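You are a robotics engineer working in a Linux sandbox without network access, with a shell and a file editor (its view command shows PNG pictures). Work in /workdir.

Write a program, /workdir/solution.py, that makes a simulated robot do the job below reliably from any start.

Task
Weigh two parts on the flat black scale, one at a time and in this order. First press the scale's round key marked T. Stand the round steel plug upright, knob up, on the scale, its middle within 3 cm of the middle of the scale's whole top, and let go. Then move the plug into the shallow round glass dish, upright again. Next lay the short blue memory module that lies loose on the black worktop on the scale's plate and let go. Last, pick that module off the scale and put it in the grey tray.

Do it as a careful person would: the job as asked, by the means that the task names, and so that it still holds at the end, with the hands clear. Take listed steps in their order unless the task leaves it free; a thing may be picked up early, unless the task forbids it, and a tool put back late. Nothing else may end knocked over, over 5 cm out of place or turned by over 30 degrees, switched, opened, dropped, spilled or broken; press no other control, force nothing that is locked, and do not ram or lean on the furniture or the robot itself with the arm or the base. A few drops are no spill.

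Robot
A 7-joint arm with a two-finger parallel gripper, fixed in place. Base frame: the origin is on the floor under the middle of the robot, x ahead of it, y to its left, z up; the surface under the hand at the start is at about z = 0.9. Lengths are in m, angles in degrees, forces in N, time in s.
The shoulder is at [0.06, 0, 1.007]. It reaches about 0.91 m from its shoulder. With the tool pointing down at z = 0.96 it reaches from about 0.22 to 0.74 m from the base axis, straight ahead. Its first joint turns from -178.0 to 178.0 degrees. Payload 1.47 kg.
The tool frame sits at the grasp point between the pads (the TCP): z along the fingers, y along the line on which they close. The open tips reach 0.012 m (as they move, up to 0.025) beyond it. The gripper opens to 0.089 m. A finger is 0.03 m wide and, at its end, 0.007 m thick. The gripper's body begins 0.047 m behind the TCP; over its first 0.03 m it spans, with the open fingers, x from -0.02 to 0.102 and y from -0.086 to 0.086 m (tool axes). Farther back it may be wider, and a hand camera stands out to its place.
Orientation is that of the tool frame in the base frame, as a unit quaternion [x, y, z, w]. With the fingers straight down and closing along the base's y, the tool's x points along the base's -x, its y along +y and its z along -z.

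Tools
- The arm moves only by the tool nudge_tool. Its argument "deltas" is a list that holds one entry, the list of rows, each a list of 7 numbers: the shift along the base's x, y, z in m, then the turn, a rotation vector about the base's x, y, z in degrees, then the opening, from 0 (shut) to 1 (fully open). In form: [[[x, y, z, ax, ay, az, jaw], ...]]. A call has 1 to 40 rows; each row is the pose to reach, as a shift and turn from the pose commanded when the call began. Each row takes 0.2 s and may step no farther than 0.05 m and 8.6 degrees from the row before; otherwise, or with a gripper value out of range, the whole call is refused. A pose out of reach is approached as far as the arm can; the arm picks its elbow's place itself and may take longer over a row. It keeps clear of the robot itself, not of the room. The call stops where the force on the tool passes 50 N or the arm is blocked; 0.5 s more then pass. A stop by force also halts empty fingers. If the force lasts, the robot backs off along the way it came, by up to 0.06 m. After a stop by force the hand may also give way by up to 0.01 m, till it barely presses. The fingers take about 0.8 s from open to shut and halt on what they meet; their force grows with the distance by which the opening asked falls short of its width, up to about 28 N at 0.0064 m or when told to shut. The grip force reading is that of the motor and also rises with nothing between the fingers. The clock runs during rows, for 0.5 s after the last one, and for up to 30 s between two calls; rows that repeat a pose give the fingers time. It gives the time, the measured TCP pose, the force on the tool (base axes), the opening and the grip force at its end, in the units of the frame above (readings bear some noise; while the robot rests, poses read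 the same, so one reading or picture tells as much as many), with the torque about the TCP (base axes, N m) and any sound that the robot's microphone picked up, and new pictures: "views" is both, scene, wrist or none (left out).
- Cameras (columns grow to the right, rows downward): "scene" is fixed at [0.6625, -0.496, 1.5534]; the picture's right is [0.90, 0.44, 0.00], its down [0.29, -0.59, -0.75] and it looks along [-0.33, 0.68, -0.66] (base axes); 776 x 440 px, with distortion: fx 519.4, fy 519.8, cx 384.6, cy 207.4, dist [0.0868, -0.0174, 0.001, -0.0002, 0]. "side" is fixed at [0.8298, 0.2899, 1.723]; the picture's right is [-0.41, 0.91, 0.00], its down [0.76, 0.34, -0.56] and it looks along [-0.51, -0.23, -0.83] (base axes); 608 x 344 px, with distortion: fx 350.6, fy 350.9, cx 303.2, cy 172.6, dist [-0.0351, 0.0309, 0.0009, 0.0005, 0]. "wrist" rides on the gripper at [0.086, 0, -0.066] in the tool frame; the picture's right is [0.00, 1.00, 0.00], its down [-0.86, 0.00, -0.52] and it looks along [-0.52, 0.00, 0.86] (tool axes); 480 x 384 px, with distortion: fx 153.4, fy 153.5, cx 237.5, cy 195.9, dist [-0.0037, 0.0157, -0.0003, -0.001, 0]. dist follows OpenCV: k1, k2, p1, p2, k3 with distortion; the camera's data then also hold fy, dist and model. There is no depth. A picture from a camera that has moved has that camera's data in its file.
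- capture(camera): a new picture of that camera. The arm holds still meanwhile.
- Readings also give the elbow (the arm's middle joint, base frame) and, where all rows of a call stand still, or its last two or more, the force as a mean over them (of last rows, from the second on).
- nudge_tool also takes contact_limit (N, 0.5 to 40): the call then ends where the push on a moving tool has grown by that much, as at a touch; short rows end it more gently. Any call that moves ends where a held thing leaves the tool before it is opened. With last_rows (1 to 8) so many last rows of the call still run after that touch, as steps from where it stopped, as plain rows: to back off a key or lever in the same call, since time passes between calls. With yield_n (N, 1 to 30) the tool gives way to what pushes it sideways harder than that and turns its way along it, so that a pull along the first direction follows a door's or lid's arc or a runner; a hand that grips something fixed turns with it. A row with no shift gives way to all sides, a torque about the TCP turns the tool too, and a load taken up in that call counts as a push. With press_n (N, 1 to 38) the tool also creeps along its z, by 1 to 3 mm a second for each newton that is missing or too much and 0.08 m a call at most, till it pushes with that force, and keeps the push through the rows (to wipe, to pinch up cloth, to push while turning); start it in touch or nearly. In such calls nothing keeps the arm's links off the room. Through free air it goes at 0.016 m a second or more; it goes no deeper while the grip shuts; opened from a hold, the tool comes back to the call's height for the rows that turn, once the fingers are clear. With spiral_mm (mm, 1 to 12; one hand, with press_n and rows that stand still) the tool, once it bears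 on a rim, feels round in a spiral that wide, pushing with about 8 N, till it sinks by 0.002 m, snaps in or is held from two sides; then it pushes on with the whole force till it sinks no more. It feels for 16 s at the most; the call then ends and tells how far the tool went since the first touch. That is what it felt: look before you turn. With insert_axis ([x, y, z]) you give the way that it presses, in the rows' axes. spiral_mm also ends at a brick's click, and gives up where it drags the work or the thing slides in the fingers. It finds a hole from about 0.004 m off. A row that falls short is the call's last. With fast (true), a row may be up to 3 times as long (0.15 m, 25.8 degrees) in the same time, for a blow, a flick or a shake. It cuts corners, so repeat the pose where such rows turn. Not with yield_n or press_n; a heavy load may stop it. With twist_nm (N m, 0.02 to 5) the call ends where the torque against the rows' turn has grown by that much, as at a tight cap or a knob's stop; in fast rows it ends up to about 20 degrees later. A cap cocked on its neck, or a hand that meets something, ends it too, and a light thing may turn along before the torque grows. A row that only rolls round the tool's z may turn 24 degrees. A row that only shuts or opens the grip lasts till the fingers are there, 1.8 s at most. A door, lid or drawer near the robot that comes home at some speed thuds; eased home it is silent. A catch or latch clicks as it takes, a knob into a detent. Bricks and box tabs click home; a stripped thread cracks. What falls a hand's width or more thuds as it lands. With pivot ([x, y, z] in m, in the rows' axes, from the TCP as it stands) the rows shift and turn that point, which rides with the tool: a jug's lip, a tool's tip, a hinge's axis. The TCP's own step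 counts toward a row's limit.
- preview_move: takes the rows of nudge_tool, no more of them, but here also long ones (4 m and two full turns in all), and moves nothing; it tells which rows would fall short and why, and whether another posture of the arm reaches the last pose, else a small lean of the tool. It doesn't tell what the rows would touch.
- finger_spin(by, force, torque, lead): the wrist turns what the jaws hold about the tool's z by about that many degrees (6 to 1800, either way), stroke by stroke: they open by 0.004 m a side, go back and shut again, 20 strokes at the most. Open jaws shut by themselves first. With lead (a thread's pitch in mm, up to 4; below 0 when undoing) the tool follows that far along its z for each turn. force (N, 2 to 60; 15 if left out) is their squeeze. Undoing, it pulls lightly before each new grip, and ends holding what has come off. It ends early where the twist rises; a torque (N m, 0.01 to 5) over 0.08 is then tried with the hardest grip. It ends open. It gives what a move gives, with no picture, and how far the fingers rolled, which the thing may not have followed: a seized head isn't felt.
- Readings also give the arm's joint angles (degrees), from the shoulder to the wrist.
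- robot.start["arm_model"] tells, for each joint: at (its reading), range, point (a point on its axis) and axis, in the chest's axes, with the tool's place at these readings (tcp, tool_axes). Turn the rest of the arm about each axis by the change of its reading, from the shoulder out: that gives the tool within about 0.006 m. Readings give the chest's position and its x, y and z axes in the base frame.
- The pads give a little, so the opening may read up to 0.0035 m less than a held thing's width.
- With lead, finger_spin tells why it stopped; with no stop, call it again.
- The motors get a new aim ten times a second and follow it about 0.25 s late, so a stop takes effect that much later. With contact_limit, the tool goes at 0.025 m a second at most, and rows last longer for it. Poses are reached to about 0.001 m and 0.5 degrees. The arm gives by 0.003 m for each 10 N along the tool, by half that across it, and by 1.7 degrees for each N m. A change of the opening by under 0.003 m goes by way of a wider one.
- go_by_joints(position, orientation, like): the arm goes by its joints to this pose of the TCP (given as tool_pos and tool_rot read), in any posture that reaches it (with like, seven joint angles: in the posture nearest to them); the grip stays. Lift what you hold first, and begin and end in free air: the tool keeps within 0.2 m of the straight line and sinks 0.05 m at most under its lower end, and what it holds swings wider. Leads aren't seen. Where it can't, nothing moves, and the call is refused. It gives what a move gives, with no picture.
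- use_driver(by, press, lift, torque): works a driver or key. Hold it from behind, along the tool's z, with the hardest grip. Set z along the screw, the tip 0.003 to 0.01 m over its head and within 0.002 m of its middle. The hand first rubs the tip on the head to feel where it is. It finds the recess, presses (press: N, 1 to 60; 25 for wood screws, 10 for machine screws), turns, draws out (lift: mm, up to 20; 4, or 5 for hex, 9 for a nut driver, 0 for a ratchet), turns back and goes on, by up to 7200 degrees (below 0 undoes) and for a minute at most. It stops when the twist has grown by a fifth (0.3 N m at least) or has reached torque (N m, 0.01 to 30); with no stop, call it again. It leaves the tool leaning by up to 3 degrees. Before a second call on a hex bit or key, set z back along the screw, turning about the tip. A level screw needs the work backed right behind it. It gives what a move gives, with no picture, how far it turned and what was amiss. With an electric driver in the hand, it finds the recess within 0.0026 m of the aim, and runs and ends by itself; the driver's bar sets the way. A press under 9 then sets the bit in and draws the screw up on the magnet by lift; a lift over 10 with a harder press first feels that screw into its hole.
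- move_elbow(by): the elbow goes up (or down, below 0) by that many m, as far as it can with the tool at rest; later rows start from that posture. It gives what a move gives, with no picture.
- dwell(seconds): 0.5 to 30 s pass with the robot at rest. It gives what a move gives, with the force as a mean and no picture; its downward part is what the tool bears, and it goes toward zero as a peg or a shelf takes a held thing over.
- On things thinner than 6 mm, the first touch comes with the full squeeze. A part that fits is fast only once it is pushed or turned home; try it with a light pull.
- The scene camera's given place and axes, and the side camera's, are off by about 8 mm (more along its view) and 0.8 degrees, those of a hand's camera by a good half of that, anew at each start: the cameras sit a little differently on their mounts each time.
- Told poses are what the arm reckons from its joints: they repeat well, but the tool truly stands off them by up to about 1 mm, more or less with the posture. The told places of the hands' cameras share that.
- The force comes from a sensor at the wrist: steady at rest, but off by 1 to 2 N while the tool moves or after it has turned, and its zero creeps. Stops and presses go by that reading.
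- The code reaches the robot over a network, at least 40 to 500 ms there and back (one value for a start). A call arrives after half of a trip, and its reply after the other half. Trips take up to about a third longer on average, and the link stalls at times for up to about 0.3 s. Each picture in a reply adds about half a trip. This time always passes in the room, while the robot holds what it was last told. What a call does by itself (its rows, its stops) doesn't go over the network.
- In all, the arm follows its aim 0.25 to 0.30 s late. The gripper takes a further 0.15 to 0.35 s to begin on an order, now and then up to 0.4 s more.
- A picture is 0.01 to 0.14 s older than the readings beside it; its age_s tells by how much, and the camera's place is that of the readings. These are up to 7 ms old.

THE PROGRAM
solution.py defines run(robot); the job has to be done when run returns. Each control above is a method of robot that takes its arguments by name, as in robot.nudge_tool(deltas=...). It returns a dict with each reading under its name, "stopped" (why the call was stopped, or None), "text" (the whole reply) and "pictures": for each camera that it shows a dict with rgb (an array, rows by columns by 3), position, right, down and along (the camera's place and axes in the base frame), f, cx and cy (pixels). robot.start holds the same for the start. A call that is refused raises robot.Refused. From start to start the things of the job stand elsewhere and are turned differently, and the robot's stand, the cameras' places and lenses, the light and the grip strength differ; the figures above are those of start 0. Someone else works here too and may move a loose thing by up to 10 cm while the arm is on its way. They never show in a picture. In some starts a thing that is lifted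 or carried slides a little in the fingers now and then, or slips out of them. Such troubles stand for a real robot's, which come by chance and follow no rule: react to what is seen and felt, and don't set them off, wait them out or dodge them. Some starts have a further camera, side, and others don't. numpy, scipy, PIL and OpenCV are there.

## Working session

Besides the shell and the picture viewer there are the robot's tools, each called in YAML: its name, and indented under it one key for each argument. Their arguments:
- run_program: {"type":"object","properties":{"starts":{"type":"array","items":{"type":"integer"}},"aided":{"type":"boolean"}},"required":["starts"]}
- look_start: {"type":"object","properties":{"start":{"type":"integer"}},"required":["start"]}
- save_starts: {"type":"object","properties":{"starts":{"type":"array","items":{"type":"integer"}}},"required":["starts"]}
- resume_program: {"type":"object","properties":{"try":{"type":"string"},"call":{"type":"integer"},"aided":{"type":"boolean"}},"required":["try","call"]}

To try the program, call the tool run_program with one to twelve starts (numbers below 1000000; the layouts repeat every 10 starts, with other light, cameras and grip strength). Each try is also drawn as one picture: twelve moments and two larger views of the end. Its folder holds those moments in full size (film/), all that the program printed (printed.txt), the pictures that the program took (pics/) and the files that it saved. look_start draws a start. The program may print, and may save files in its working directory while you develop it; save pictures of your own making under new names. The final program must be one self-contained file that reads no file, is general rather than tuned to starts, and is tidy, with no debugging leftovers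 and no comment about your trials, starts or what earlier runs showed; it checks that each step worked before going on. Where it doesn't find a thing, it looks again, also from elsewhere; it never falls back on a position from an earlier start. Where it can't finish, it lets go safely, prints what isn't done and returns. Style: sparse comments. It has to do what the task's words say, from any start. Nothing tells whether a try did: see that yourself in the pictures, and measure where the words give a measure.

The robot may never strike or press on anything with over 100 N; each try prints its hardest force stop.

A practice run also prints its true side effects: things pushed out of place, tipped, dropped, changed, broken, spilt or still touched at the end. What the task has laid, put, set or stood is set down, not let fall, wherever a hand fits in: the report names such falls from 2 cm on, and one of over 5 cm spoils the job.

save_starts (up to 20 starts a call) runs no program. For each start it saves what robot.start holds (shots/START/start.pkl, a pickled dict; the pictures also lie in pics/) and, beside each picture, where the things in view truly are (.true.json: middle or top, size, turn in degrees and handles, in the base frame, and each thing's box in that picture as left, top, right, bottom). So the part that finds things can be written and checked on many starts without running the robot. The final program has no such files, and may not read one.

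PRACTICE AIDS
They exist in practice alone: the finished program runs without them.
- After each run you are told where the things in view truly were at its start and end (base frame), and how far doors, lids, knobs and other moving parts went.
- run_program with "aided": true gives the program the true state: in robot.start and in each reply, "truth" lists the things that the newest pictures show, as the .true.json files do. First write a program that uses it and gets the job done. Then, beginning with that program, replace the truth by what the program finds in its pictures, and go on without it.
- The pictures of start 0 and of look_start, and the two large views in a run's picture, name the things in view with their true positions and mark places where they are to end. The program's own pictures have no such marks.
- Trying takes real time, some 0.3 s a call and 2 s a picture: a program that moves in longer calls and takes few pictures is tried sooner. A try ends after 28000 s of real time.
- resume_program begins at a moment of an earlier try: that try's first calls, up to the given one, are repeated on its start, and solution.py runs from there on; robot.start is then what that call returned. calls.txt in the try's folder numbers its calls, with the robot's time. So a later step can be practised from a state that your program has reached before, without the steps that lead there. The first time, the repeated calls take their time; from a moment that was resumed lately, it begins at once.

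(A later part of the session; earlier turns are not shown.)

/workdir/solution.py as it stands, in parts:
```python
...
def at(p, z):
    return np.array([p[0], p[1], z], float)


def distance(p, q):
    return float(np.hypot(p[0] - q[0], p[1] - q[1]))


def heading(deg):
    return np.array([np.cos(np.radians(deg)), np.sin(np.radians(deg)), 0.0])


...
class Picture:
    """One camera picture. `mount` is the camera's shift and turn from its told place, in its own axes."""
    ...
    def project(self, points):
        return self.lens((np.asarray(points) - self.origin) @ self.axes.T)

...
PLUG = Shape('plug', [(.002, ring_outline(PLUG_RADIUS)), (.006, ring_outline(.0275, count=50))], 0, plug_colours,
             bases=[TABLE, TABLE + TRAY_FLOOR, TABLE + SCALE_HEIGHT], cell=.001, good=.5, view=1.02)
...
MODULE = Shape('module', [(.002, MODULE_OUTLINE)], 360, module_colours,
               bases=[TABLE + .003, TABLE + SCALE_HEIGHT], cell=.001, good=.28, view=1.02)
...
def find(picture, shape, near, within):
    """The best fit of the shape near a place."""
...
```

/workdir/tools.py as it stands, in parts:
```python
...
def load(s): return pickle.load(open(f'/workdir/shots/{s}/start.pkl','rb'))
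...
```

run_program:
  starts: [70,71,72,73,74,75,76,77,78,79]
  aided: false

```text
start 70: the program ran to its end; ended at 264 s after 127 calls; force stops 0; side effects: none; picture: runs/044_start70/film.png
truly, at the start (base frame, m): bench scale tare button middle [0.579, -0.135, 0.919], slid to -0.0 (shut 0.0, open 0.002); plug middle [0.38, 0.026, 0.913], turned -108.0 degrees; bench scale pan top [0.614, -0.022, 0.918], turned -45.0 degrees; glass dish middle [0.362, 0.291, 0.907], turned 13.0 degrees; laptop memory module middle [0.596, 0.233, 0.905], turned 117.0 degrees; laptop tray middle [0.476, 0.162, 0.916], turned 146.0 degrees; bench scale middle [0.601, -0.035, 0.909], turned -45.0 degrees
truly, at the end (base frame, m): bench scale tare button middle [0.579, -0.135, 0.919], slid to -0.0 (shut 0.0, open 0.002); plug middle [0.359, 0.298, 0.917], turned -57.0 degrees; bench scale pan top [0.614, -0.022, 0.918], turned -45.0 degrees; glass dish middle [0.359, 0.298, 0.907], turned 14.0 degrees; laptop memory module middle [0.442, 0.183, 0.906], turned 145.0 degrees; laptop tray middle [0.476, 0.162, 0.916], turned 146.0 degrees; laptop memory module middle [0.516, 0.158, 0.905], turned 153.0 degrees; memory module middle [0.591, 0.254, 0.902], turned -54.0 degrees; memory module middle [0.599, 0.297, 0.901], turned -54.0 degrees; thin PTFE tubing middle [0.572, 0.393, 0.972]; thick silicone tubing middle [0.688, 0.308, 0.969]; flow cell middle [0.527, 0.418, 0.943], turned -66.0 degrees; luer collar middle [0.607, 0.409, 1.056], turned -38.0 degrees; luer collar middle [0.641, 0.394, 1.007], turned -49.0 degrees; thick silicone tubing middle [0.631, 0.386, 0.937]; thick silicone tubing middle [0.603, 0.425, 1.087]
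truly, parts that move: bench scale tare button slides from 0 (shut) to 2 (open) mm: -0 at the start, -0 to 1.5 on the way, -0 at the end; white tube clamp turns from 0 (shut) to 60 (open) degrees: -0 at the start, -0 to -0 on the way, -0 at the end; tube clamp catch slides from 0 (shut) to 5 (open) mm: -0 at the start, -0 to -0 on the way, -0 at the end
All steps are done.

start 71: the program ran to its end; ended at 266 s after 127 calls; force stops 0; side effects: none; picture: runs/044_start71/film.png
truly, at the start (base frame, m): bench scale tare button middle [0.614, -0.029, 0.919], slid to -0.0 (shut 0.0, open 0.002); plug middle [0.37, 0.174, 0.913], turned 146.0 degrees; bench scale pan top [0.649, 0.084, 0.918], turned -45.0 degrees; glass dish middle [0.209, 0.327, 0.907], turned 162.0 degrees; laptop memory module middle [0.631, 0.339, 0.905], turned 117.0 degrees; laptop tray middle [0.45, 0.293, 0.916], turned 147.0 degrees; bench scale middle [0.636, 0.071, 0.909], turned -45.0 degrees; pump plug middle [0.837, -0.049, 1.07], turned -45.0 degrees
truly, at the end (base frame, m): bench scale tare button middle [0.614, -0.029, 0.919], slid to -0.0 (shut 0.0, open 0.002); plug middle [0.203, 0.333, 0.917], turned 171.0 degrees; bench scale pan top [0.649, 0.084, 0.918], turned -45.0 degrees; glass dish middle [0.203, 0.334, 0.907], turned 163.0 degrees; laptop memory module middle [0.415, 0.314, 0.906], turned 147.0 degrees; laptop tray middle [0.45, 0.293, 0.916], turned 147.0 degrees; laptop memory module middle [0.49, 0.289, 0.905], turned 154.0 degrees; memory module middle [0.626, 0.36, 0.902], turned -55.0 degrees; memory module middle [0.634, 0.403, 0.901], turned -54.0 degrees; flow cell middle [0.563, 0.524, 0.943], turned -66.0 degrees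; thin PTFE tubing middle [0.607, 0.499, 0.972]; luer collar middle [0.642, 0.515, 1.056], turned -38.0 degrees; memory module middle [0.458, 0.586, 0.933], turned -71.0 degrees; thick silicone tubing middle [0.638, 0.531, 1.087]; memory module middle [0.467, 0.591, 0.92], turned -71.0 degrees; luer collar middle [0.676, 0.5, 1.007], turned -49.0 degrees
truly, parts that move: bench scale tare button slides from 0 (shut) to 2 (open) mm: -0 at the start, -0 to 1.5 on the way, -0 at the end; white tube clamp turns from 0 (shut) to 60 (open) degrees: -0 at the start, -0 to -0 on the way, -0 at the end; pump power switch turns from -14 (shut) to 14 (open) degrees: 14 at the start, 14 to 14 on the way, 14 at the end; tube clamp catch slides from 0 (shut) to 5 (open) mm: -0 at the start, -0 to -0 on the way, -0 at the end
All steps are done.

start 72: the program ran to its end; ended at 312 s after 126 calls; force stops 0; side effects: none; picture: runs/044_start72/film.png
truly, at the start (base frame, m): bench scale tare button middle [0.615, -0.099, 0.919], slid to -0.0 (shut 0.0, open 0.002); plug middle [0.403, 0.038, 0.913], turned -64.0 degrees; bench scale pan top [0.649, 0.013, 0.918], turned -45.0 degrees; glass dish middle [0.352, 0.126, 0.907], turned 137.0 degrees; laptop memory module middle [0.631, 0.268, 0.905], turned 117.0 degrees; laptop tray middle [0.425, 0.241, 0.916], turned -45.0 degrees; laptop memory module middle [0.386, 0.253, 0.905], turned -38.0 degrees; memory module middle [0.458, 0.515, 0.933], turned -71.0 degrees; white vent plug middle [0.537, 0.535, 1.034], turned -45.0 degrees; white vent plug middle [0.495, 0.565, 1.014], turned -45.0 degrees; bluish PTFE tubing middle [0.497, 0.59, 1.057]; memory module middle [0.429, 0.531, 0.919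], turned -71.0 degrees; memory module middle [0.442, 0.527, 0.919], turned -71.0 degrees; memory module middle [0.467, 0.521, 0.92], turned -71.0 degrees; blue ported cap middle [0.548, 0.536, 0.976], turned -45.0 degrees; flow cell middle [0.563, 0.453, 0.943], turned -66.0 degrees
truly, at the end (base frame, m): bench scale tare button middle [0.615, -0.099, 0.919], slid to -0.0 (shut 0.0, open 0.002); plug middle [0.345, 0.131, 0.917], turned -13.0 degrees; bench scale pan top [0.649, 0.013, 0.918], turned -45.0 degrees; glass dish middle [0.345, 0.131, 0.907], turned 135.0 degrees; laptop memory module middle [0.458, 0.212, 0.906], turned 135.0 degrees; laptop tray middle [0.425, 0.241, 0.916], turned -45.0 degrees; laptop memory module middle [0.386, 0.253, 0.905], turned -38.0 degrees; flow cell middle [0.563, 0.453, 0.943], turned -66.0 degrees; memory module middle [0.626, 0.29, 0.901], turned -54.0 degrees; thin PTFE tubing middle [0.607, 0.428, 0.972]; memory module middle [0.634, 0.332, 0.901], turned -54.0 degrees; memory module middle [0.458, 0.515, 0.933], turned -71.0 degrees; memory module middle [0.467, 0.521, 0.92], turned -71.0 degrees; memory module middle [0.442, 0.527, 0.919], turned -71.0 degrees; luer collar middle [0.642, 0.444, 1.056], turned -38.0 degrees; memory module middle [0.429, 0.531, 0.919], turned -71.0 degrees
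truly, parts that move: bench scale tare button slides from 0 (shut) to 2 (open) mm: -0 at the start, -0 to 1.5 on the way, -0 at the end; white tube clamp turns from 0 (shut) to 60 (open) degrees: -0 at the start, -0 to -0 on the way, -0 at the end; tube clamp catch slides from 0 (shut) to 5 (open) mm: -0 at the start, -0 to -0 on the way, -0 at the end; reverse key slides from 0 (shut) to 2 (open) mm: -0 at the start, -0 to -0 on the way, -0 at the end
All steps are done.

start 73: the program ran to its end; ended at 309 s after 128 calls; force stops 0; side effects: none; picture: runs/044_start73/film.png
truly, at the start (base frame, m): bench scale tare button middle [0.65, -0.064, 0.919], slid to -0.0 (shut 0.0, open 0.002); plug middle [0.501, 0.059, 0.913], turned -129.0 degrees; bench scale pan top [0.684, 0.048, 0.918], turned -45.0 degrees; glass dish middle [0.334, 0.26, 0.907], turned -64.0 degrees; laptop memory module middle [0.666, 0.304, 0.905], turned 117.0 degrees; laptop tray middle [0.516, 0.219, 0.916], turned -45.0 degrees; laptop memory module middle [0.478, 0.231, 0.905], turned -38.0 degrees
truly, at the end (base frame, m): bench scale tare button middle [0.65, -0.064, 0.919], slid to -0.0 (shut 0.0, open 0.002); plug middle [0.329, 0.265, 0.917], turned -81.0 degrees; bench scale pan top [0.684, 0.048, 0.918], turned -45.0 degrees; glass dish middle [0.329, 0.266, 0.907], turned -64.0 degrees; laptop memory module middle [0.549, 0.191, 0.906], turned 135.0 degrees; laptop tray middle [0.516, 0.219, 0.916], turned -45.0 degrees; laptop memory module middle [0.478, 0.231, 0.905], turned -38.0 degrees; memory module middle [0.662, 0.325, 0.902], turned -54.0 degrees; memory module middle [0.669, 0.368, 0.901], turned -54.0 degrees; thin PTFE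 tubing middle [0.642, 0.464, 0.972]; flow cell middle [0.598, 0.489, 0.943], turned -66.0 degrees; luer collar middle [0.678, 0.479, 1.056], turned -38.0 degrees; thick silicone tubing middle [0.758, 0.379, 0.969]; bench scale middle [0.672, 0.036, 0.909], turned -45.0 degrees; luer collar middle [0.711, 0.465, 1.007], turned -49.0 degrees; thick silicone tubing middle [0.673, 0.496, 1.087]
truly, parts that move: bench scale tare button slides from 0 (shut) to 2 (open) mm: -0 at the start, -0 to 1.6 on the way, -0 at the end; white tube clamp turns from 0 (shut) to 60 (open) degrees: -0 at the start, -0 to -0 on the way, -0 at the end; tube clamp catch slides from 0 (shut) to 5 (open) mm: -0 at the start, -0 to -0 on the way, -0 at the end; run key slides from 0 (shut) to 2 (open) mm: -0 at the start, -0 to -0 on the way, -0 at the end
All steps are done.

start 74: the program ran to its end; ended at 289 s after 126 calls; force stops 0; side effects: none; picture: runs/044_start74/film.png
truly, at the start (base frame, m): bench scale tare button middle [0.615, -0.17, 0.919], slid to -0.0 (shut 0.0, open 0.002); plug middle [0.418, -0.019, 0.913], turned 57.0 degrees; bench scale pan top [0.649, -0.058, 0.918], turned -45.0 degrees; glass dish middle [0.268, 0.231, 0.907], turned -164.0 degrees; laptop memory module middle [0.631, 0.198, 0.905], turned 117.0 degrees; laptop tray middle [0.496, 0.127, 0.916], turned -26.0 degrees; bench scale middle [0.636, -0.07, 0.909], turned -45.0 degrees
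truly, at the end (base frame, m): bench scale tare button middle [0.615, -0.17, 0.919], slid to -0.0 (shut 0.0, open 0.002); plug middle [0.261, 0.238, 0.917], turned 111.0 degrees; bench scale pan top [0.649, -0.058, 0.918], turned -45.0 degrees; glass dish middle [0.261, 0.238, 0.907], turned -165.0 degrees; laptop memory module middle [0.537, 0.111, 0.906], turned 155.0 degrees; laptop tray middle [0.496, 0.127, 0.916], turned -26.0 degrees; laptop memory module middle [0.455, 0.126, 0.905], turned -19.0 degrees; memory module middle [0.626, 0.219, 0.901], turned -54.0 degrees; memory module middle [0.634, 0.262, 0.901], turned -54.0 degrees; flow cell middle [0.563, 0.383, 0.943], turned -66.0 degrees; thick silicone tubing middle [0.723, 0.273, 0.969]; luer collar middle [0.676, 0.359, 1.007], turned -49.0 degrees; thick silicone tubing middle [0.638, 0.39, 1.087]; thick silicone tubing middle [0.666, 0.351, 0.937]; white vent plug middle [0.624, 0.417, 1.008], turned -45.0 degrees; bench scale middle [0.636, -0.07, 0.909], turned -45.0 degrees
truly, parts that move: bench scale tare button slides from 0 (shut) to 2 (open) mm: -0 at the start, -0 to 1.5 on the way, -0 at the end; white tube clamp turns from 0 (shut) to 60 (open) degrees: -0 at the start, -0 to -0 on the way, -0 at the end; pump power switch turns from -14 (shut) to 14 (open) degrees: 14 at the start, 14 to 14 on the way, 14 at the end; tube clamp catch slides from 0 (shut) to 5 (open) mm: -0 at the start, -0 to -0 on the way, -0 at the end; run key slides from 0 (shut) to 2 (open) mm: -0 at the start, -0 to -0 on the way, -0 at the end
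All steps are done.

start 75: the program ran to its end; ended at 268 s after 128 calls; force stops 0; side effects: none; picture: runs/044_start75/film.png
truly, at the start (base frame, m): bench scale tare button middle [0.579, -0.135, 0.919], slid to -0.0 (shut 0.0, open 0.002); plug middle [0.344, 0.025, 0.913], turned -91.0 degrees; bench scale pan top [0.614, -0.022, 0.918], turned -45.0 degrees; glass dish middle [0.237, 0.269, 0.907], turned 66.0 degrees; laptop memory module middle [0.596, 0.233, 0.905], turned 117.0 degrees; laptop tray middle [0.466, 0.142, 0.916], turned 107.0 degrees; white vent plug middle [0.502, 0.5, 1.034], turned -45.0 degrees; white vent plug middle [0.459, 0.53, 1.014], turned -45.0 degrees; blue ported cap middle [0.512, 0.501, 0.976], turned -45.0 degrees; thin PTFE tubing middle [0.572, 0.393, 0.972]; flow cell middle [0.527, 0.418, 0.943], turned -66.0 degrees; luer collar middle [0.596, 0.471, 1.078], turned -100.0 degrees; memory module middle [0.422, 0.48, 0.933], turned -71.0 degrees; luer collar middle [0.495, 0.56, 1.08], turned -105.0 degrees; bluish PTFE tubing middle [0.62, 0.45, 1.075]; white vent plug middle [0.589, 0.452, 1.008], turned -45.0 degrees
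truly, at the end (base frame, m): bench scale tare button middle [0.579, -0.135, 0.919], slid to -0.0 (shut 0.0, open 0.002); plug middle [0.23, 0.275, 0.917], turned -41.0 degrees; bench scale pan top [0.614, -0.022, 0.918], turned -45.0 degrees; glass dish middle [0.23, 0.275, 0.907], turned 66.0 degrees; laptop memory module middle [0.507, 0.101, 0.908], turned 131.0 degrees; laptop tray middle [0.466, 0.142, 0.916], turned 107.0 degrees; laptop memory module middle [0.494, 0.114, 0.905], turned 114.0 degrees; memory module middle [0.591, 0.254, 0.902], turned -54.0 degrees; memory module middle [0.599, 0.297, 0.901], turned -54.0 degrees; bench scale middle [0.601, -0.035, 0.909], turned -45.0 degrees; thick silicone tubing middle [0.688, 0.308, 0.969]; thin PTFE tubing middle [0.572, 0.393, 0.972]; flow cell middle [0.527, 0.418, 0.943], turned -66.0 degrees; white tube clamp middle [0.719, 0.339, 0.988], turned to -0.0 degrees (shut 0.0, open 60.0); thick silicone tubing middle [0.761, 0.295, 1.023]; thick silicone tubing middle [0.64, 0.423, 1.056]
truly, parts that move: bench scale tare button slides from 0 (shut) to 2 (open) mm: -0 at the start, -0 to 1.5 on the way, -0 at the end; white tube clamp turns from 0 (shut) to 60 (open) degrees: -0 at the start, -0 to -0 on the way, -0 at the end; pump power switch turns from -14 (shut) to 14 (open) degrees: 14 at the start, 14 to 14 on the way, 14 at the end; tube clamp catch slides from 0 (shut) to 5 (open) mm: -0 at the start, -0 to -0 on the way, -0 at the end; run key slides from 0 (shut) to 2 (open) mm: -0 at the start, -0 to -0 on the way, -0 at the end
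All steps are done.

start 76: the program ran to its end; ended at 280 s after 127 calls; force stops 0; side effects: none; picture: runs/044_start76/film.png
truly, at the start (base frame, m): bench scale tare button middle [0.65, -0.064, 0.919], slid to -0.0 (shut 0.0, open 0.002); plug middle [0.428, 0.079, 0.913], turned 144.0 degrees; bench scale pan top [0.684, 0.048, 0.918], turned -45.0 degrees; glass dish middle [0.291, 0.235, 0.907], turned -8.0 degrees; laptop memory module middle [0.666, 0.304, 0.905], turned 117.0 degrees; laptop tray middle [0.516, 0.219, 0.916], turned -45.0 degrees
truly, at the end (base frame, m): bench scale tare button middle [0.65, -0.064, 0.919], slid to -0.0 (shut 0.0, open 0.002); plug middle [0.283, 0.241, 0.917], turned -174.0 degrees; bench scale pan top [0.684, 0.048, 0.918], turned -45.0 degrees; glass dish middle [0.283, 0.241, 0.907], turned -9.0 degrees; laptop memory module middle [0.547, 0.191, 0.906], turned 136.0 degrees; laptop tray middle [0.516, 0.219, 0.916], turned -45.0 degrees; laptop memory module middle [0.478, 0.231, 0.905], turned -38.0 degrees; memory module middle [0.662, 0.325, 0.901], turned -54.0 degrees; memory module middle [0.669, 0.368, 0.901], turned -54.0 degrees; thin PTFE tubing middle [0.642, 0.464, 0.972]; flow cell middle [0.598, 0.489, 0.943], turned -66.0 degrees; luer collar middle [0.678, 0.479, 1.056], turned -38.0 degrees; thick silicone tubing middle [0.758, 0.379, 0.969]; bench scale middle [0.672, 0.036, 0.909], turned -45.0 degrees; luer collar middle [0.711, 0.465, 1.007], turned -49.0 degrees; luer socket middle [0.715, 0.466, 1.016], turned -49.0 degrees
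truly, parts that move: bench scale tare button slides from 0 (shut) to 2 (open) mm: -0 at the start, -0 to 1.5 on the way, -0 at the end; white tube clamp turns from 0 (shut) to 60 (open) degrees: -0 at the start, -0 to -0 on the way, -0 at the end; tube clamp catch slides from 0 (shut) to 5 (open) mm: -0 at the start, -0 to -0 on the way, -0 at the end; run key slides from 0 (shut) to 2 (open) mm: -0 at the start, -0 to -0 on the way, -0 at the end
All steps are done.

start 77: the program ran to its end; ended at 457 s after 183 calls; force stops 0; side effects: none; picture: runs/044_start77/film.png
truly, at the start (base frame, m): bench scale tare button middle [0.614, -0.029, 0.919], slid to -0.0 (shut 0.0, open 0.002); plug middle [0.27, 0.231, 0.913], turned 132.0 degrees; bench scale pan top [0.649, 0.084, 0.918], turned -45.0 degrees; glass dish middle [0.389, 0.401, 0.907], turned 145.0 degrees; laptop memory module middle [0.631, 0.339, 0.905], turned 117.0 degrees; laptop tray middle [0.481, 0.255, 0.916], turned -45.0 degrees; bench scale middle [0.636, 0.071, 0.909], turned -45.0 degrees; pump plug middle [0.837, -0.049, 1.07], turned -45.0 degrees
truly, at the end (base frame, m): bench scale tare button middle [0.614, -0.029, 0.919], slid to -0.0 (shut 0.0, open 0.002); plug middle [0.379, 0.414, 0.917], turned 135.0 degrees; bench scale pan top [0.649, 0.084, 0.918], turned -45.0 degrees; glass dish middle [0.378, 0.414, 0.907], turned 146.0 degrees; laptop memory module middle [0.511, 0.222, 0.906], turned 134.0 degrees; laptop tray middle [0.481, 0.255, 0.916], turned -45.0 degrees; laptop memory module middle [0.442, 0.267, 0.905], turned -38.0 degrees; memory module middle [0.627, 0.36, 0.902], turned -54.0 degrees; memory module middle [0.634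, 0.403, 0.901], turned -54.0 degrees; thin PTFE tubing middle [0.607, 0.499, 0.972]; flow cell middle [0.563, 0.524, 0.943], turned -66.0 degrees; luer socket middle [0.64, 0.51, 1.048], turned -38.0 degrees; luer collar middle [0.642, 0.515, 1.056], turned -38.0 degrees; thick silicone tubing middle [0.723, 0.414, 0.969]; bench scale middle [0.636, 0.071, 0.909], turned -45.0 degrees; luer collar middle [0.676, 0.5, 1.007], turned -49.0 degrees
truly, parts that move: bench scale tare button slides from 0 (shut) to 2 (open) mm: -0 at the start, -0 to 1.5 on the way, -0 at the end; white tube clamp turns from 0 (shut) to 60 (open) degrees: -0 at the start, -0 to -0 on the way, -0 at the end; tube clamp catch slides from 0 (shut) to 5 (open) mm: -0 at the start, -0 to -0 on the way, -0 at the end
All steps are done.

start 78: the program ran to its end; ended at 281 s after 127 calls; force stops 0; side effects: none; picture: runs/044_start78/film.png
truly, at the start (base frame, m): bench scale tare button middle [0.685, -0.099, 0.919], slid to -0.0 (shut 0.0, open 0.002); plug middle [0.485, 0.05, 0.913], turned -34.0 degrees; bench scale pan top [0.72, 0.013, 0.918], turned -45.0 degrees; glass dish middle [0.251, 0.292, 0.907], turned -13.0 degrees; laptop memory module middle [0.702, 0.268, 0.905], turned 117.0 degrees; laptop tray middle [0.522, 0.214, 0.916], turned -40.0 degrees; bench scale middle [0.707, 0.0, 0.909], turned -45.0 degrees; laptop memory module middle [0.483, 0.223, 0.905], turned -33.0 degrees
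truly, at the end (base frame, m): bench scale tare button middle [0.685, -0.099, 0.919], slid to -0.0 (shut 0.0, open 0.002); plug middle [0.245, 0.298, 0.917], turned 15.0 degrees; bench scale pan top [0.72, 0.013, 0.918], turned -45.0 degrees; glass dish middle [0.245, 0.298, 0.907], turned -11.0 degrees; laptop memory module middle [0.558, 0.188, 0.906], turned 140.0 degrees; laptop tray middle [0.522, 0.214, 0.916], turned -40.0 degrees; laptop memory module middle [0.483, 0.223, 0.905], turned -33.0 degrees; memory module middle [0.698, 0.29, 0.902], turned -54.0 degrees; memory module middle [0.705, 0.332, 0.901], turned -54.0 degrees; thin PTFE tubing middle [0.678, 0.429, 0.972]; flow cell middle [0.633, 0.453, 0.943], turned -66.0 degrees; luer socket middle [0.711, 0.439, 1.048], turned -38.0 degrees; luer collar middle [0.713, 0.444, 1.056], turned -38.0 degrees; memory module middle [0.528, 0.516, 0.933], turned -71.0 degrees; thick silicone tubing middle [0.709, 0.461, 1.087]; luer collar middle [0.747, 0.43, 1.007], turned -49.0 degrees
truly, parts that move: bench scale tare button slides from 0 (shut) to 2 (open) mm: -0 at the start, -0 to 1.5 on the way, -0 at the end; white tube clamp turns from 0 (shut) to 60 (open) degrees: -0 at the start, -0 to -0 on the way, -0 at the end; pump power switch turns from -14 (shut) to 14 (open) degrees: 14 at the start, 14 to 14 on the way, 14 at the end; tube clamp catch slides from 0 (shut) to 5 (open) mm: -0 at the start, -0 to -0 on the way, -0 at the end
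All steps are done.

start 79: the program ran to its end; ended at 483 s after 227 calls; force stops 0; side effects: laptop memory module was let fall 2 cm into its place; picture: runs/044_start79/film.png
truly, at the start (base frame, m): bench scale tare button middle [0.579, -0.135, 0.919], slid to -0.0 (shut 0.0, open 0.002); plug middle [0.338, 0.03, 0.913], turned 30.0 degrees; bench scale pan top [0.614, -0.022, 0.918], turned -45.0 degrees; glass dish middle [0.137, 0.232, 0.907], turned 40.0 degrees; laptop memory module middle [0.596, 0.233, 0.905], turned 117.0 degrees; laptop tray middle [0.445, 0.149, 0.916], turned -45.0 degrees; laptop memory module middle [0.407, 0.161, 0.905], turned -38.0 degrees; bench scale middle [0.601, -0.035, 0.909], turned -45.0 degrees; memory module middle [0.594, 0.256, 0.902], turned -54.0 degrees; luer collar middle [0.612, 0.407, 1.136], turned -46.0 degrees; thin PTFE tubing middle [0.572, 0.393, 0.972]; luer collar middle [0.607, 0.409, 1.056], turned -38.0 degrees; flow cell middle [0.527, 0.418, 0.943], turned -66.0 degrees; thick silicone tubing middle [0.603, 0.425, 1.087]; memory module middle [0.598, 0.297, 0.901], turned -54.0 degrees
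truly, at the end (base frame, m): bench scale tare button middle [0.579, -0.135, 0.919], slid to -0.0 (shut 0.0, open 0.002); plug middle [0.131, 0.239, 0.917], turned 76.0 degrees; bench scale pan top [0.614, -0.022, 0.918], turned -45.0 degrees; glass dish middle [0.132, 0.238, 0.907], turned 40.0 degrees; laptop memory module middle [0.477, 0.116, 0.906], turned 136.0 degrees; laptop tray middle [0.446, 0.151, 0.916], turned -44.0 degrees; laptop memory module middle [0.407, 0.163, 0.905], turned -37.0 degrees; memory module middle [0.591, 0.254, 0.901], turned -54.0 degrees; memory module middle [0.598, 0.297, 0.901], turned -54.0 degrees; bench scale middle [0.601, -0.035, 0.909], turned -45.0 degrees; thin PTFE tubing middle [0.572, 0.393, 0.972]; thick silicone tubing middle [0.688, 0.308, 0.969]; flow cell middle [0.527, 0.418, 0.943], turned -66.0 degrees; luer collar middle [0.607, 0.409, 1.056], turned -38.0 degrees; thick silicone tubing middle [0.631, 0.386, 0.937]; thick silicone tubing middle [0.603, 0.425, 1.087]
truly, parts that move: bench scale tare button slides from 0 (shut) to 2 (open) mm: -0 at the start, -0 to 1.5 on the way, -0 at the end; white tube clamp turns from 0 (shut) to 60 (open) degrees: -0 at the start, -0 to -0 on the way, -0 at the end; pump power switch turns from -14 (shut) to 14 (open) degrees: 14 at the start, 14 to 14 on the way, 14 at the end; max key slides from 0 (shut) to 2 (open) mm: -0 at the start, -0 to -0 on the way, -0 at the end; tube clamp catch slides from 0 (shut) to 5 (open) mm: -0 at the start, -0 to -0 on the way, -0 at the end
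All steps are done.
```

```bash
cd /workdir && cp solution.py solution_final_044.py && cp job.py old/job_044.py; for s in 70 71 72 73 74 75 76 77 78 79; do echo "$s dwells: $(grep dwell runs/044_start$s/calls.txt | cut -d' ' -f1,2 | tr '\n' ';')"; done
cat > t_meas.py <<'E'
import json,glob,numpy as np
from PIL import Image
exec(open('solution.py').read())
PAN={0:(.614,-.022),1:(.649,.084),2:(.649,.013),3:(.684,.048),4:(.649,-.058),5:(.614,-.022),6:(.684,.048),7:(.649,.084),8:(.72,.013),9:(.614,-.022)}
for n in range(70,80):
    pan=at(PAN[n%10],.918); mid=pan-.018*heading(45); out={'plug':[],'module':[]}
    for j in sorted(glob.glob(f'runs/044_start{n}/pics/*_wrist.json')):
        D=json.load(open(j))
        if distance(D['position'],mid)<.09 and 1.07<D['position'][2]<1.1:
            D['rgb']=np.array(Image.open(j[:-4]+'png').convert('RGB')); p=Picture(D,None,.04)
            for sh,c in ((PLUG,mid),(MODULE,pan)):
                f=find(p,sh._replace(bases=[.918]),c,.06)
                if f.score>sh.good: out[sh.name].append(round(1000*distance(f.place,c)))
    print(n,out)
E
python3 t_meas.py
```

```text
70 dwells: 40 88.8;96 206.1;
71 dwells: 40 88.5;96 208.5;
72 dwells: 40 106.3;95 241.8;
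73 dwells: 41 104.0;97 239.8;
74 dwells: 40 94.4;95 222.9;
75 dwells: 45 97.0;100 217.7;123 261.4;
76 dwells: 41 94.3;96 217.0;
77 dwells: 41 111.7;62 160.4;86 215.0;152 384.2;
78 dwells: 40 93.4;96 218.9;
79 dwells: 41 100.5;96 226.3;119 273.3;170 373.3;222 475.1;
70 {'plug': [2, 3], 'module': [4, 4]}
71 {'plug': [6, 6], 'module': [4, 4]}
72 {'plug': [3, 3], 'module': [3, 3]}
73 {'plug': [], 'module': [5, 4]}
74 {'plug': [7, 7], 'module': [6, 6]}
75 {'plug': [11, 10], 'module': [10, 10]}
76 {'plug': [3, 3], 'module': [2, 2]}
77 {'plug': [], 'module': [1, 2]}
78 {'plug': [4, 4], 'module': [3, 3]}
79 {'plug': [4, 4], 'module': [6, 6, 7, 6]}
```

View /workdir/runs/044_start75/film.png

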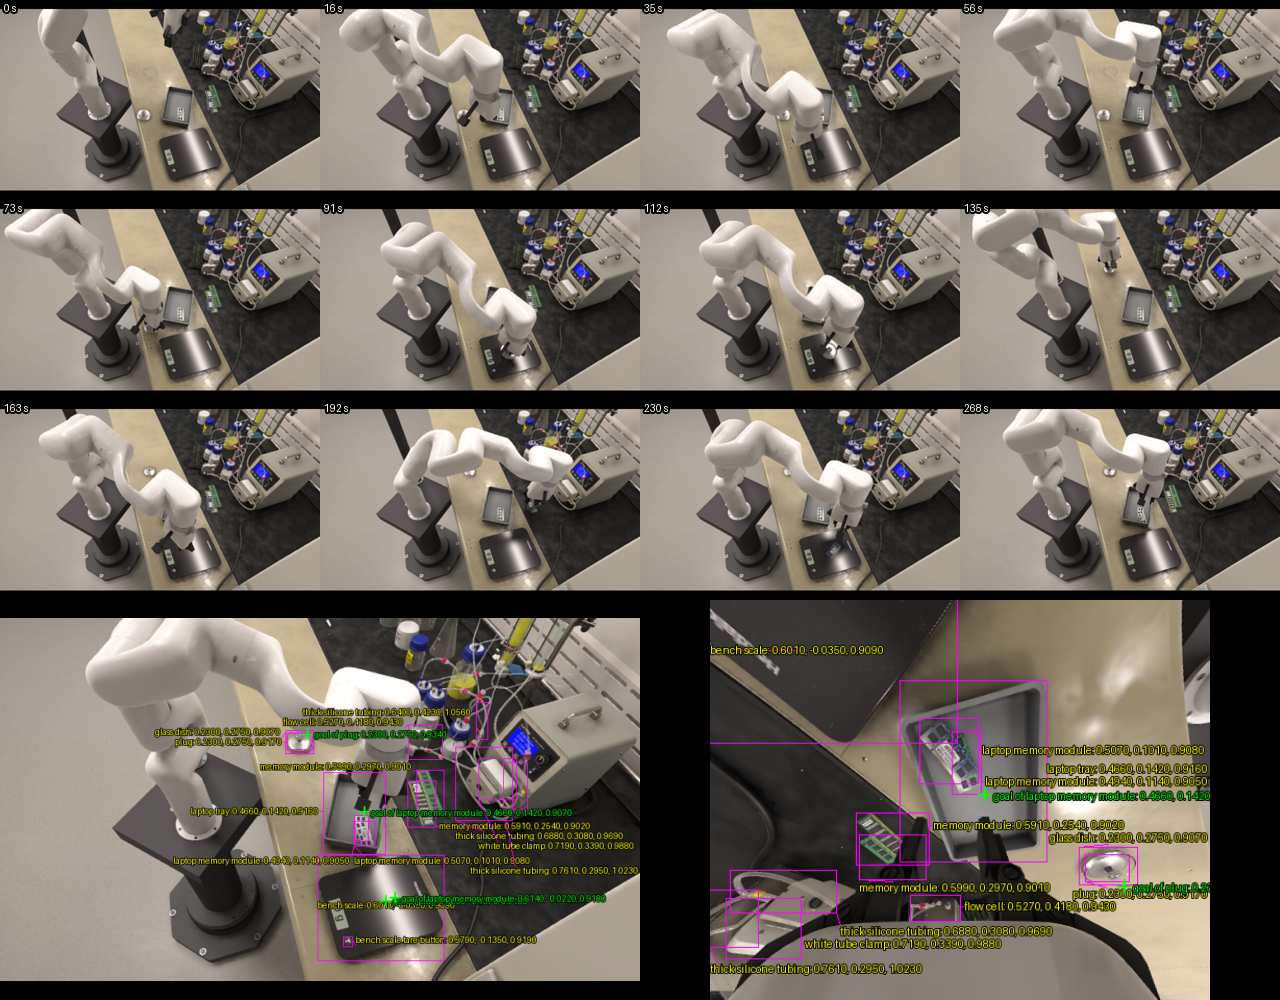

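View /workdir/runs/044_start77/film.png

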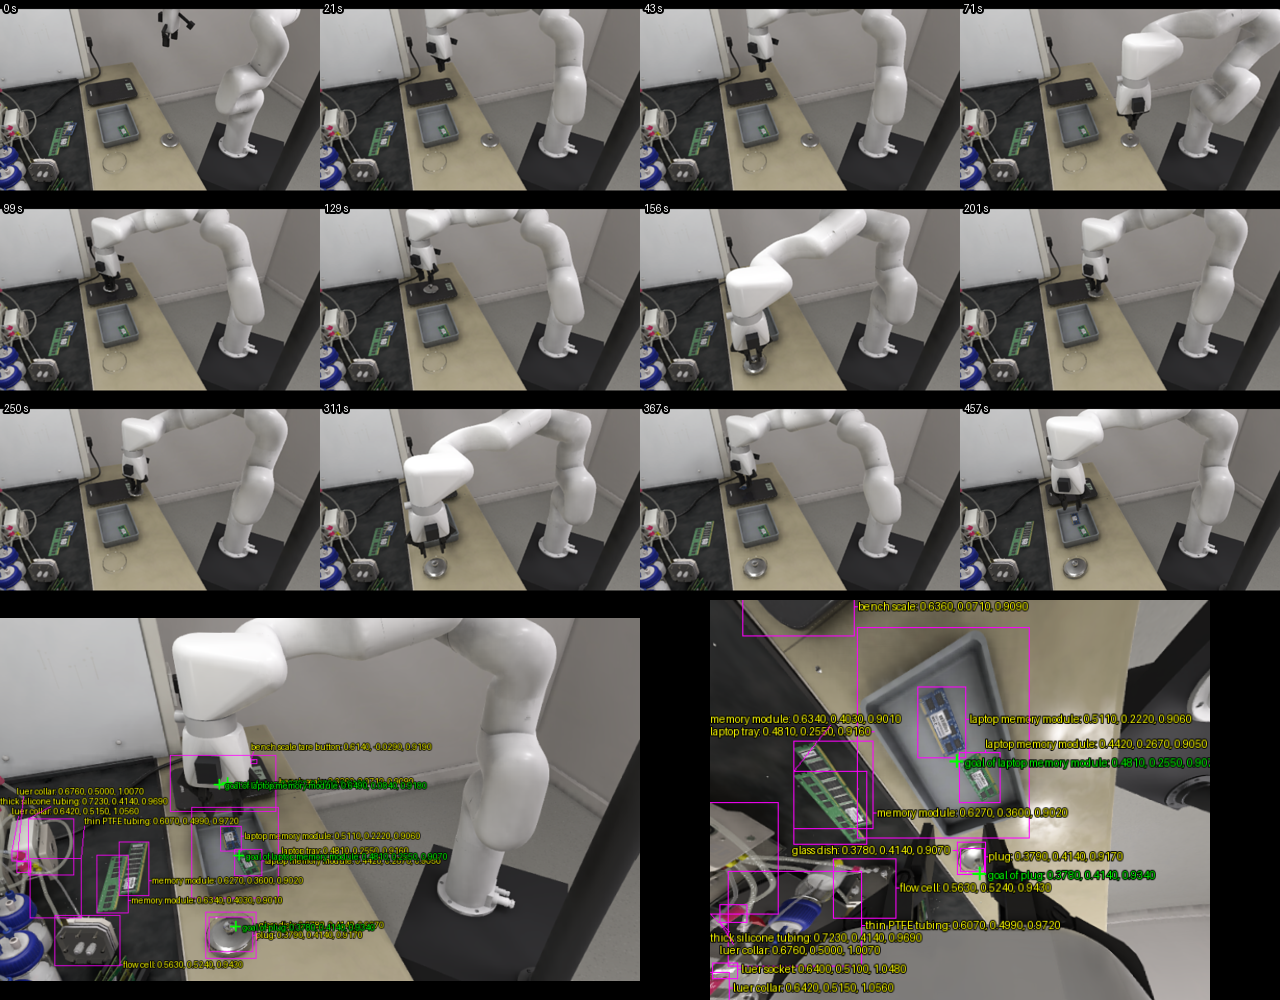

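View /workdir/runs/044_start79/film.png

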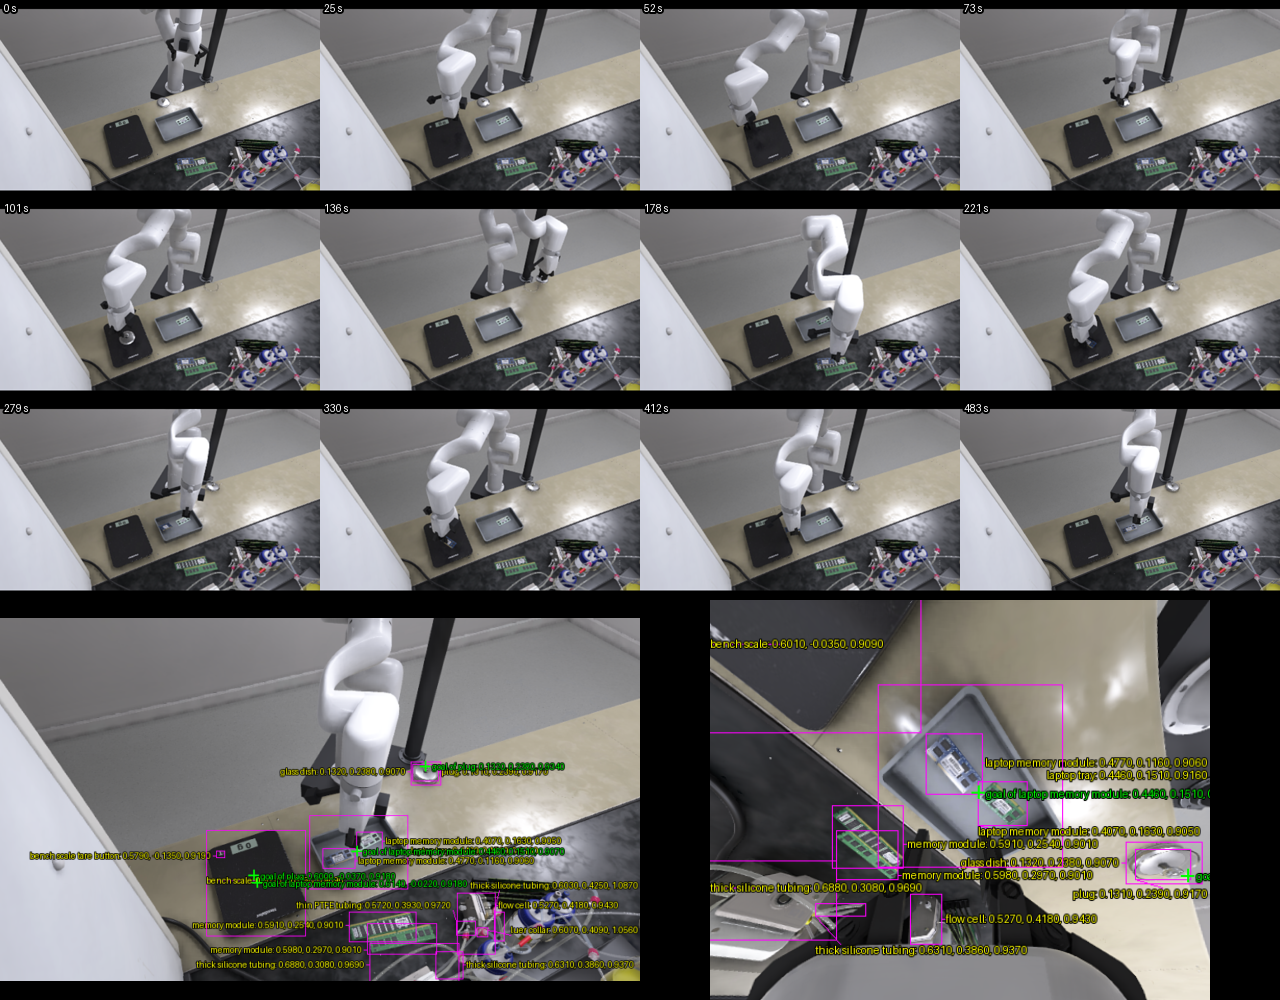

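```bash
cd /workdir && cat > t_meas2.py <<'E'
import json,glob,numpy as np
from PIL import Image, ImageDraw
exec(open('solution.py').read())
PAN={3:(.684,.048),7:(.649,.084)}; tiles=[]
for n in (73,77):
    mid=at(PAN[n%10],.918)-.018*heading(45); out=[]
    for j in sorted(glob.glob(f'runs/044_start{n}/pics/*_wrist.json')):
        D=json.load(open(j))
        if distance(D['position'],mid)<.12 and D['position'][2]<1.1:
            im=Image.open(j[:-4]+'png').convert('RGB'); D['rgb']=np.array(im); p=Picture(D,None,.04)
            f=find(p,PLUG._replace(bases=[.918]),mid,.06)
            if f.score>.33:
                out.append((j[-14:-11],round(f.score,2),round(1000*distance(f.place,mid))))
                if len(out)==1:
                    ImageDraw.Draw(im).line([tuple(q) for q in p.project([mid+.03*heading(a) for a in range(0,361,10)])],fill='red'); tiles.append(im)
    print(n,out)
S=Image.new('RGB',(480*len(tiles),384))
for i,t in enumerate(tiles): S.paste(t,(480*i,0))
S.save('v_meas.png')
E
python3 t_meas2.py; cmp solution.py solution_final_044.py && cmp solution.py runs/044_start70/solution.py && echo same
```

```text
73 [('057', 0.47, 6), ('062', 0.47, 6), ('064', 0.43, 3)]
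77 [('058', 0.4, 2), ('062', 0.43, 2), ('064', 0.43, 3), ('113', 0.4, 5), ('117', 0.42, 5), ('119', 0.43, 4)]
same
```

View /workdir/v_meas.png

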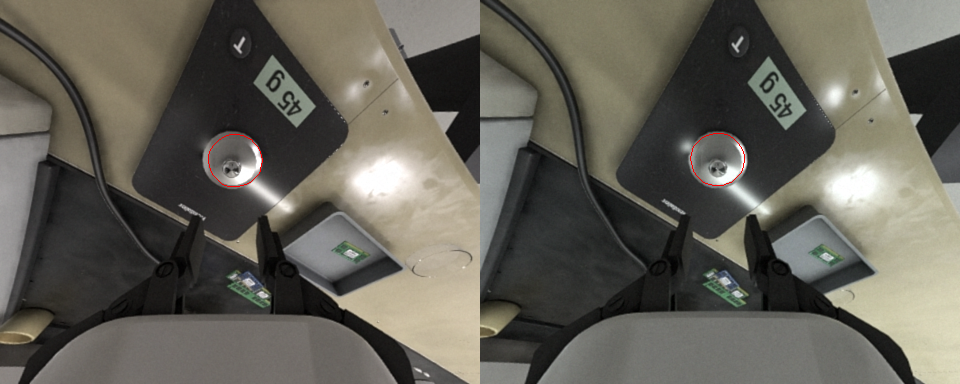

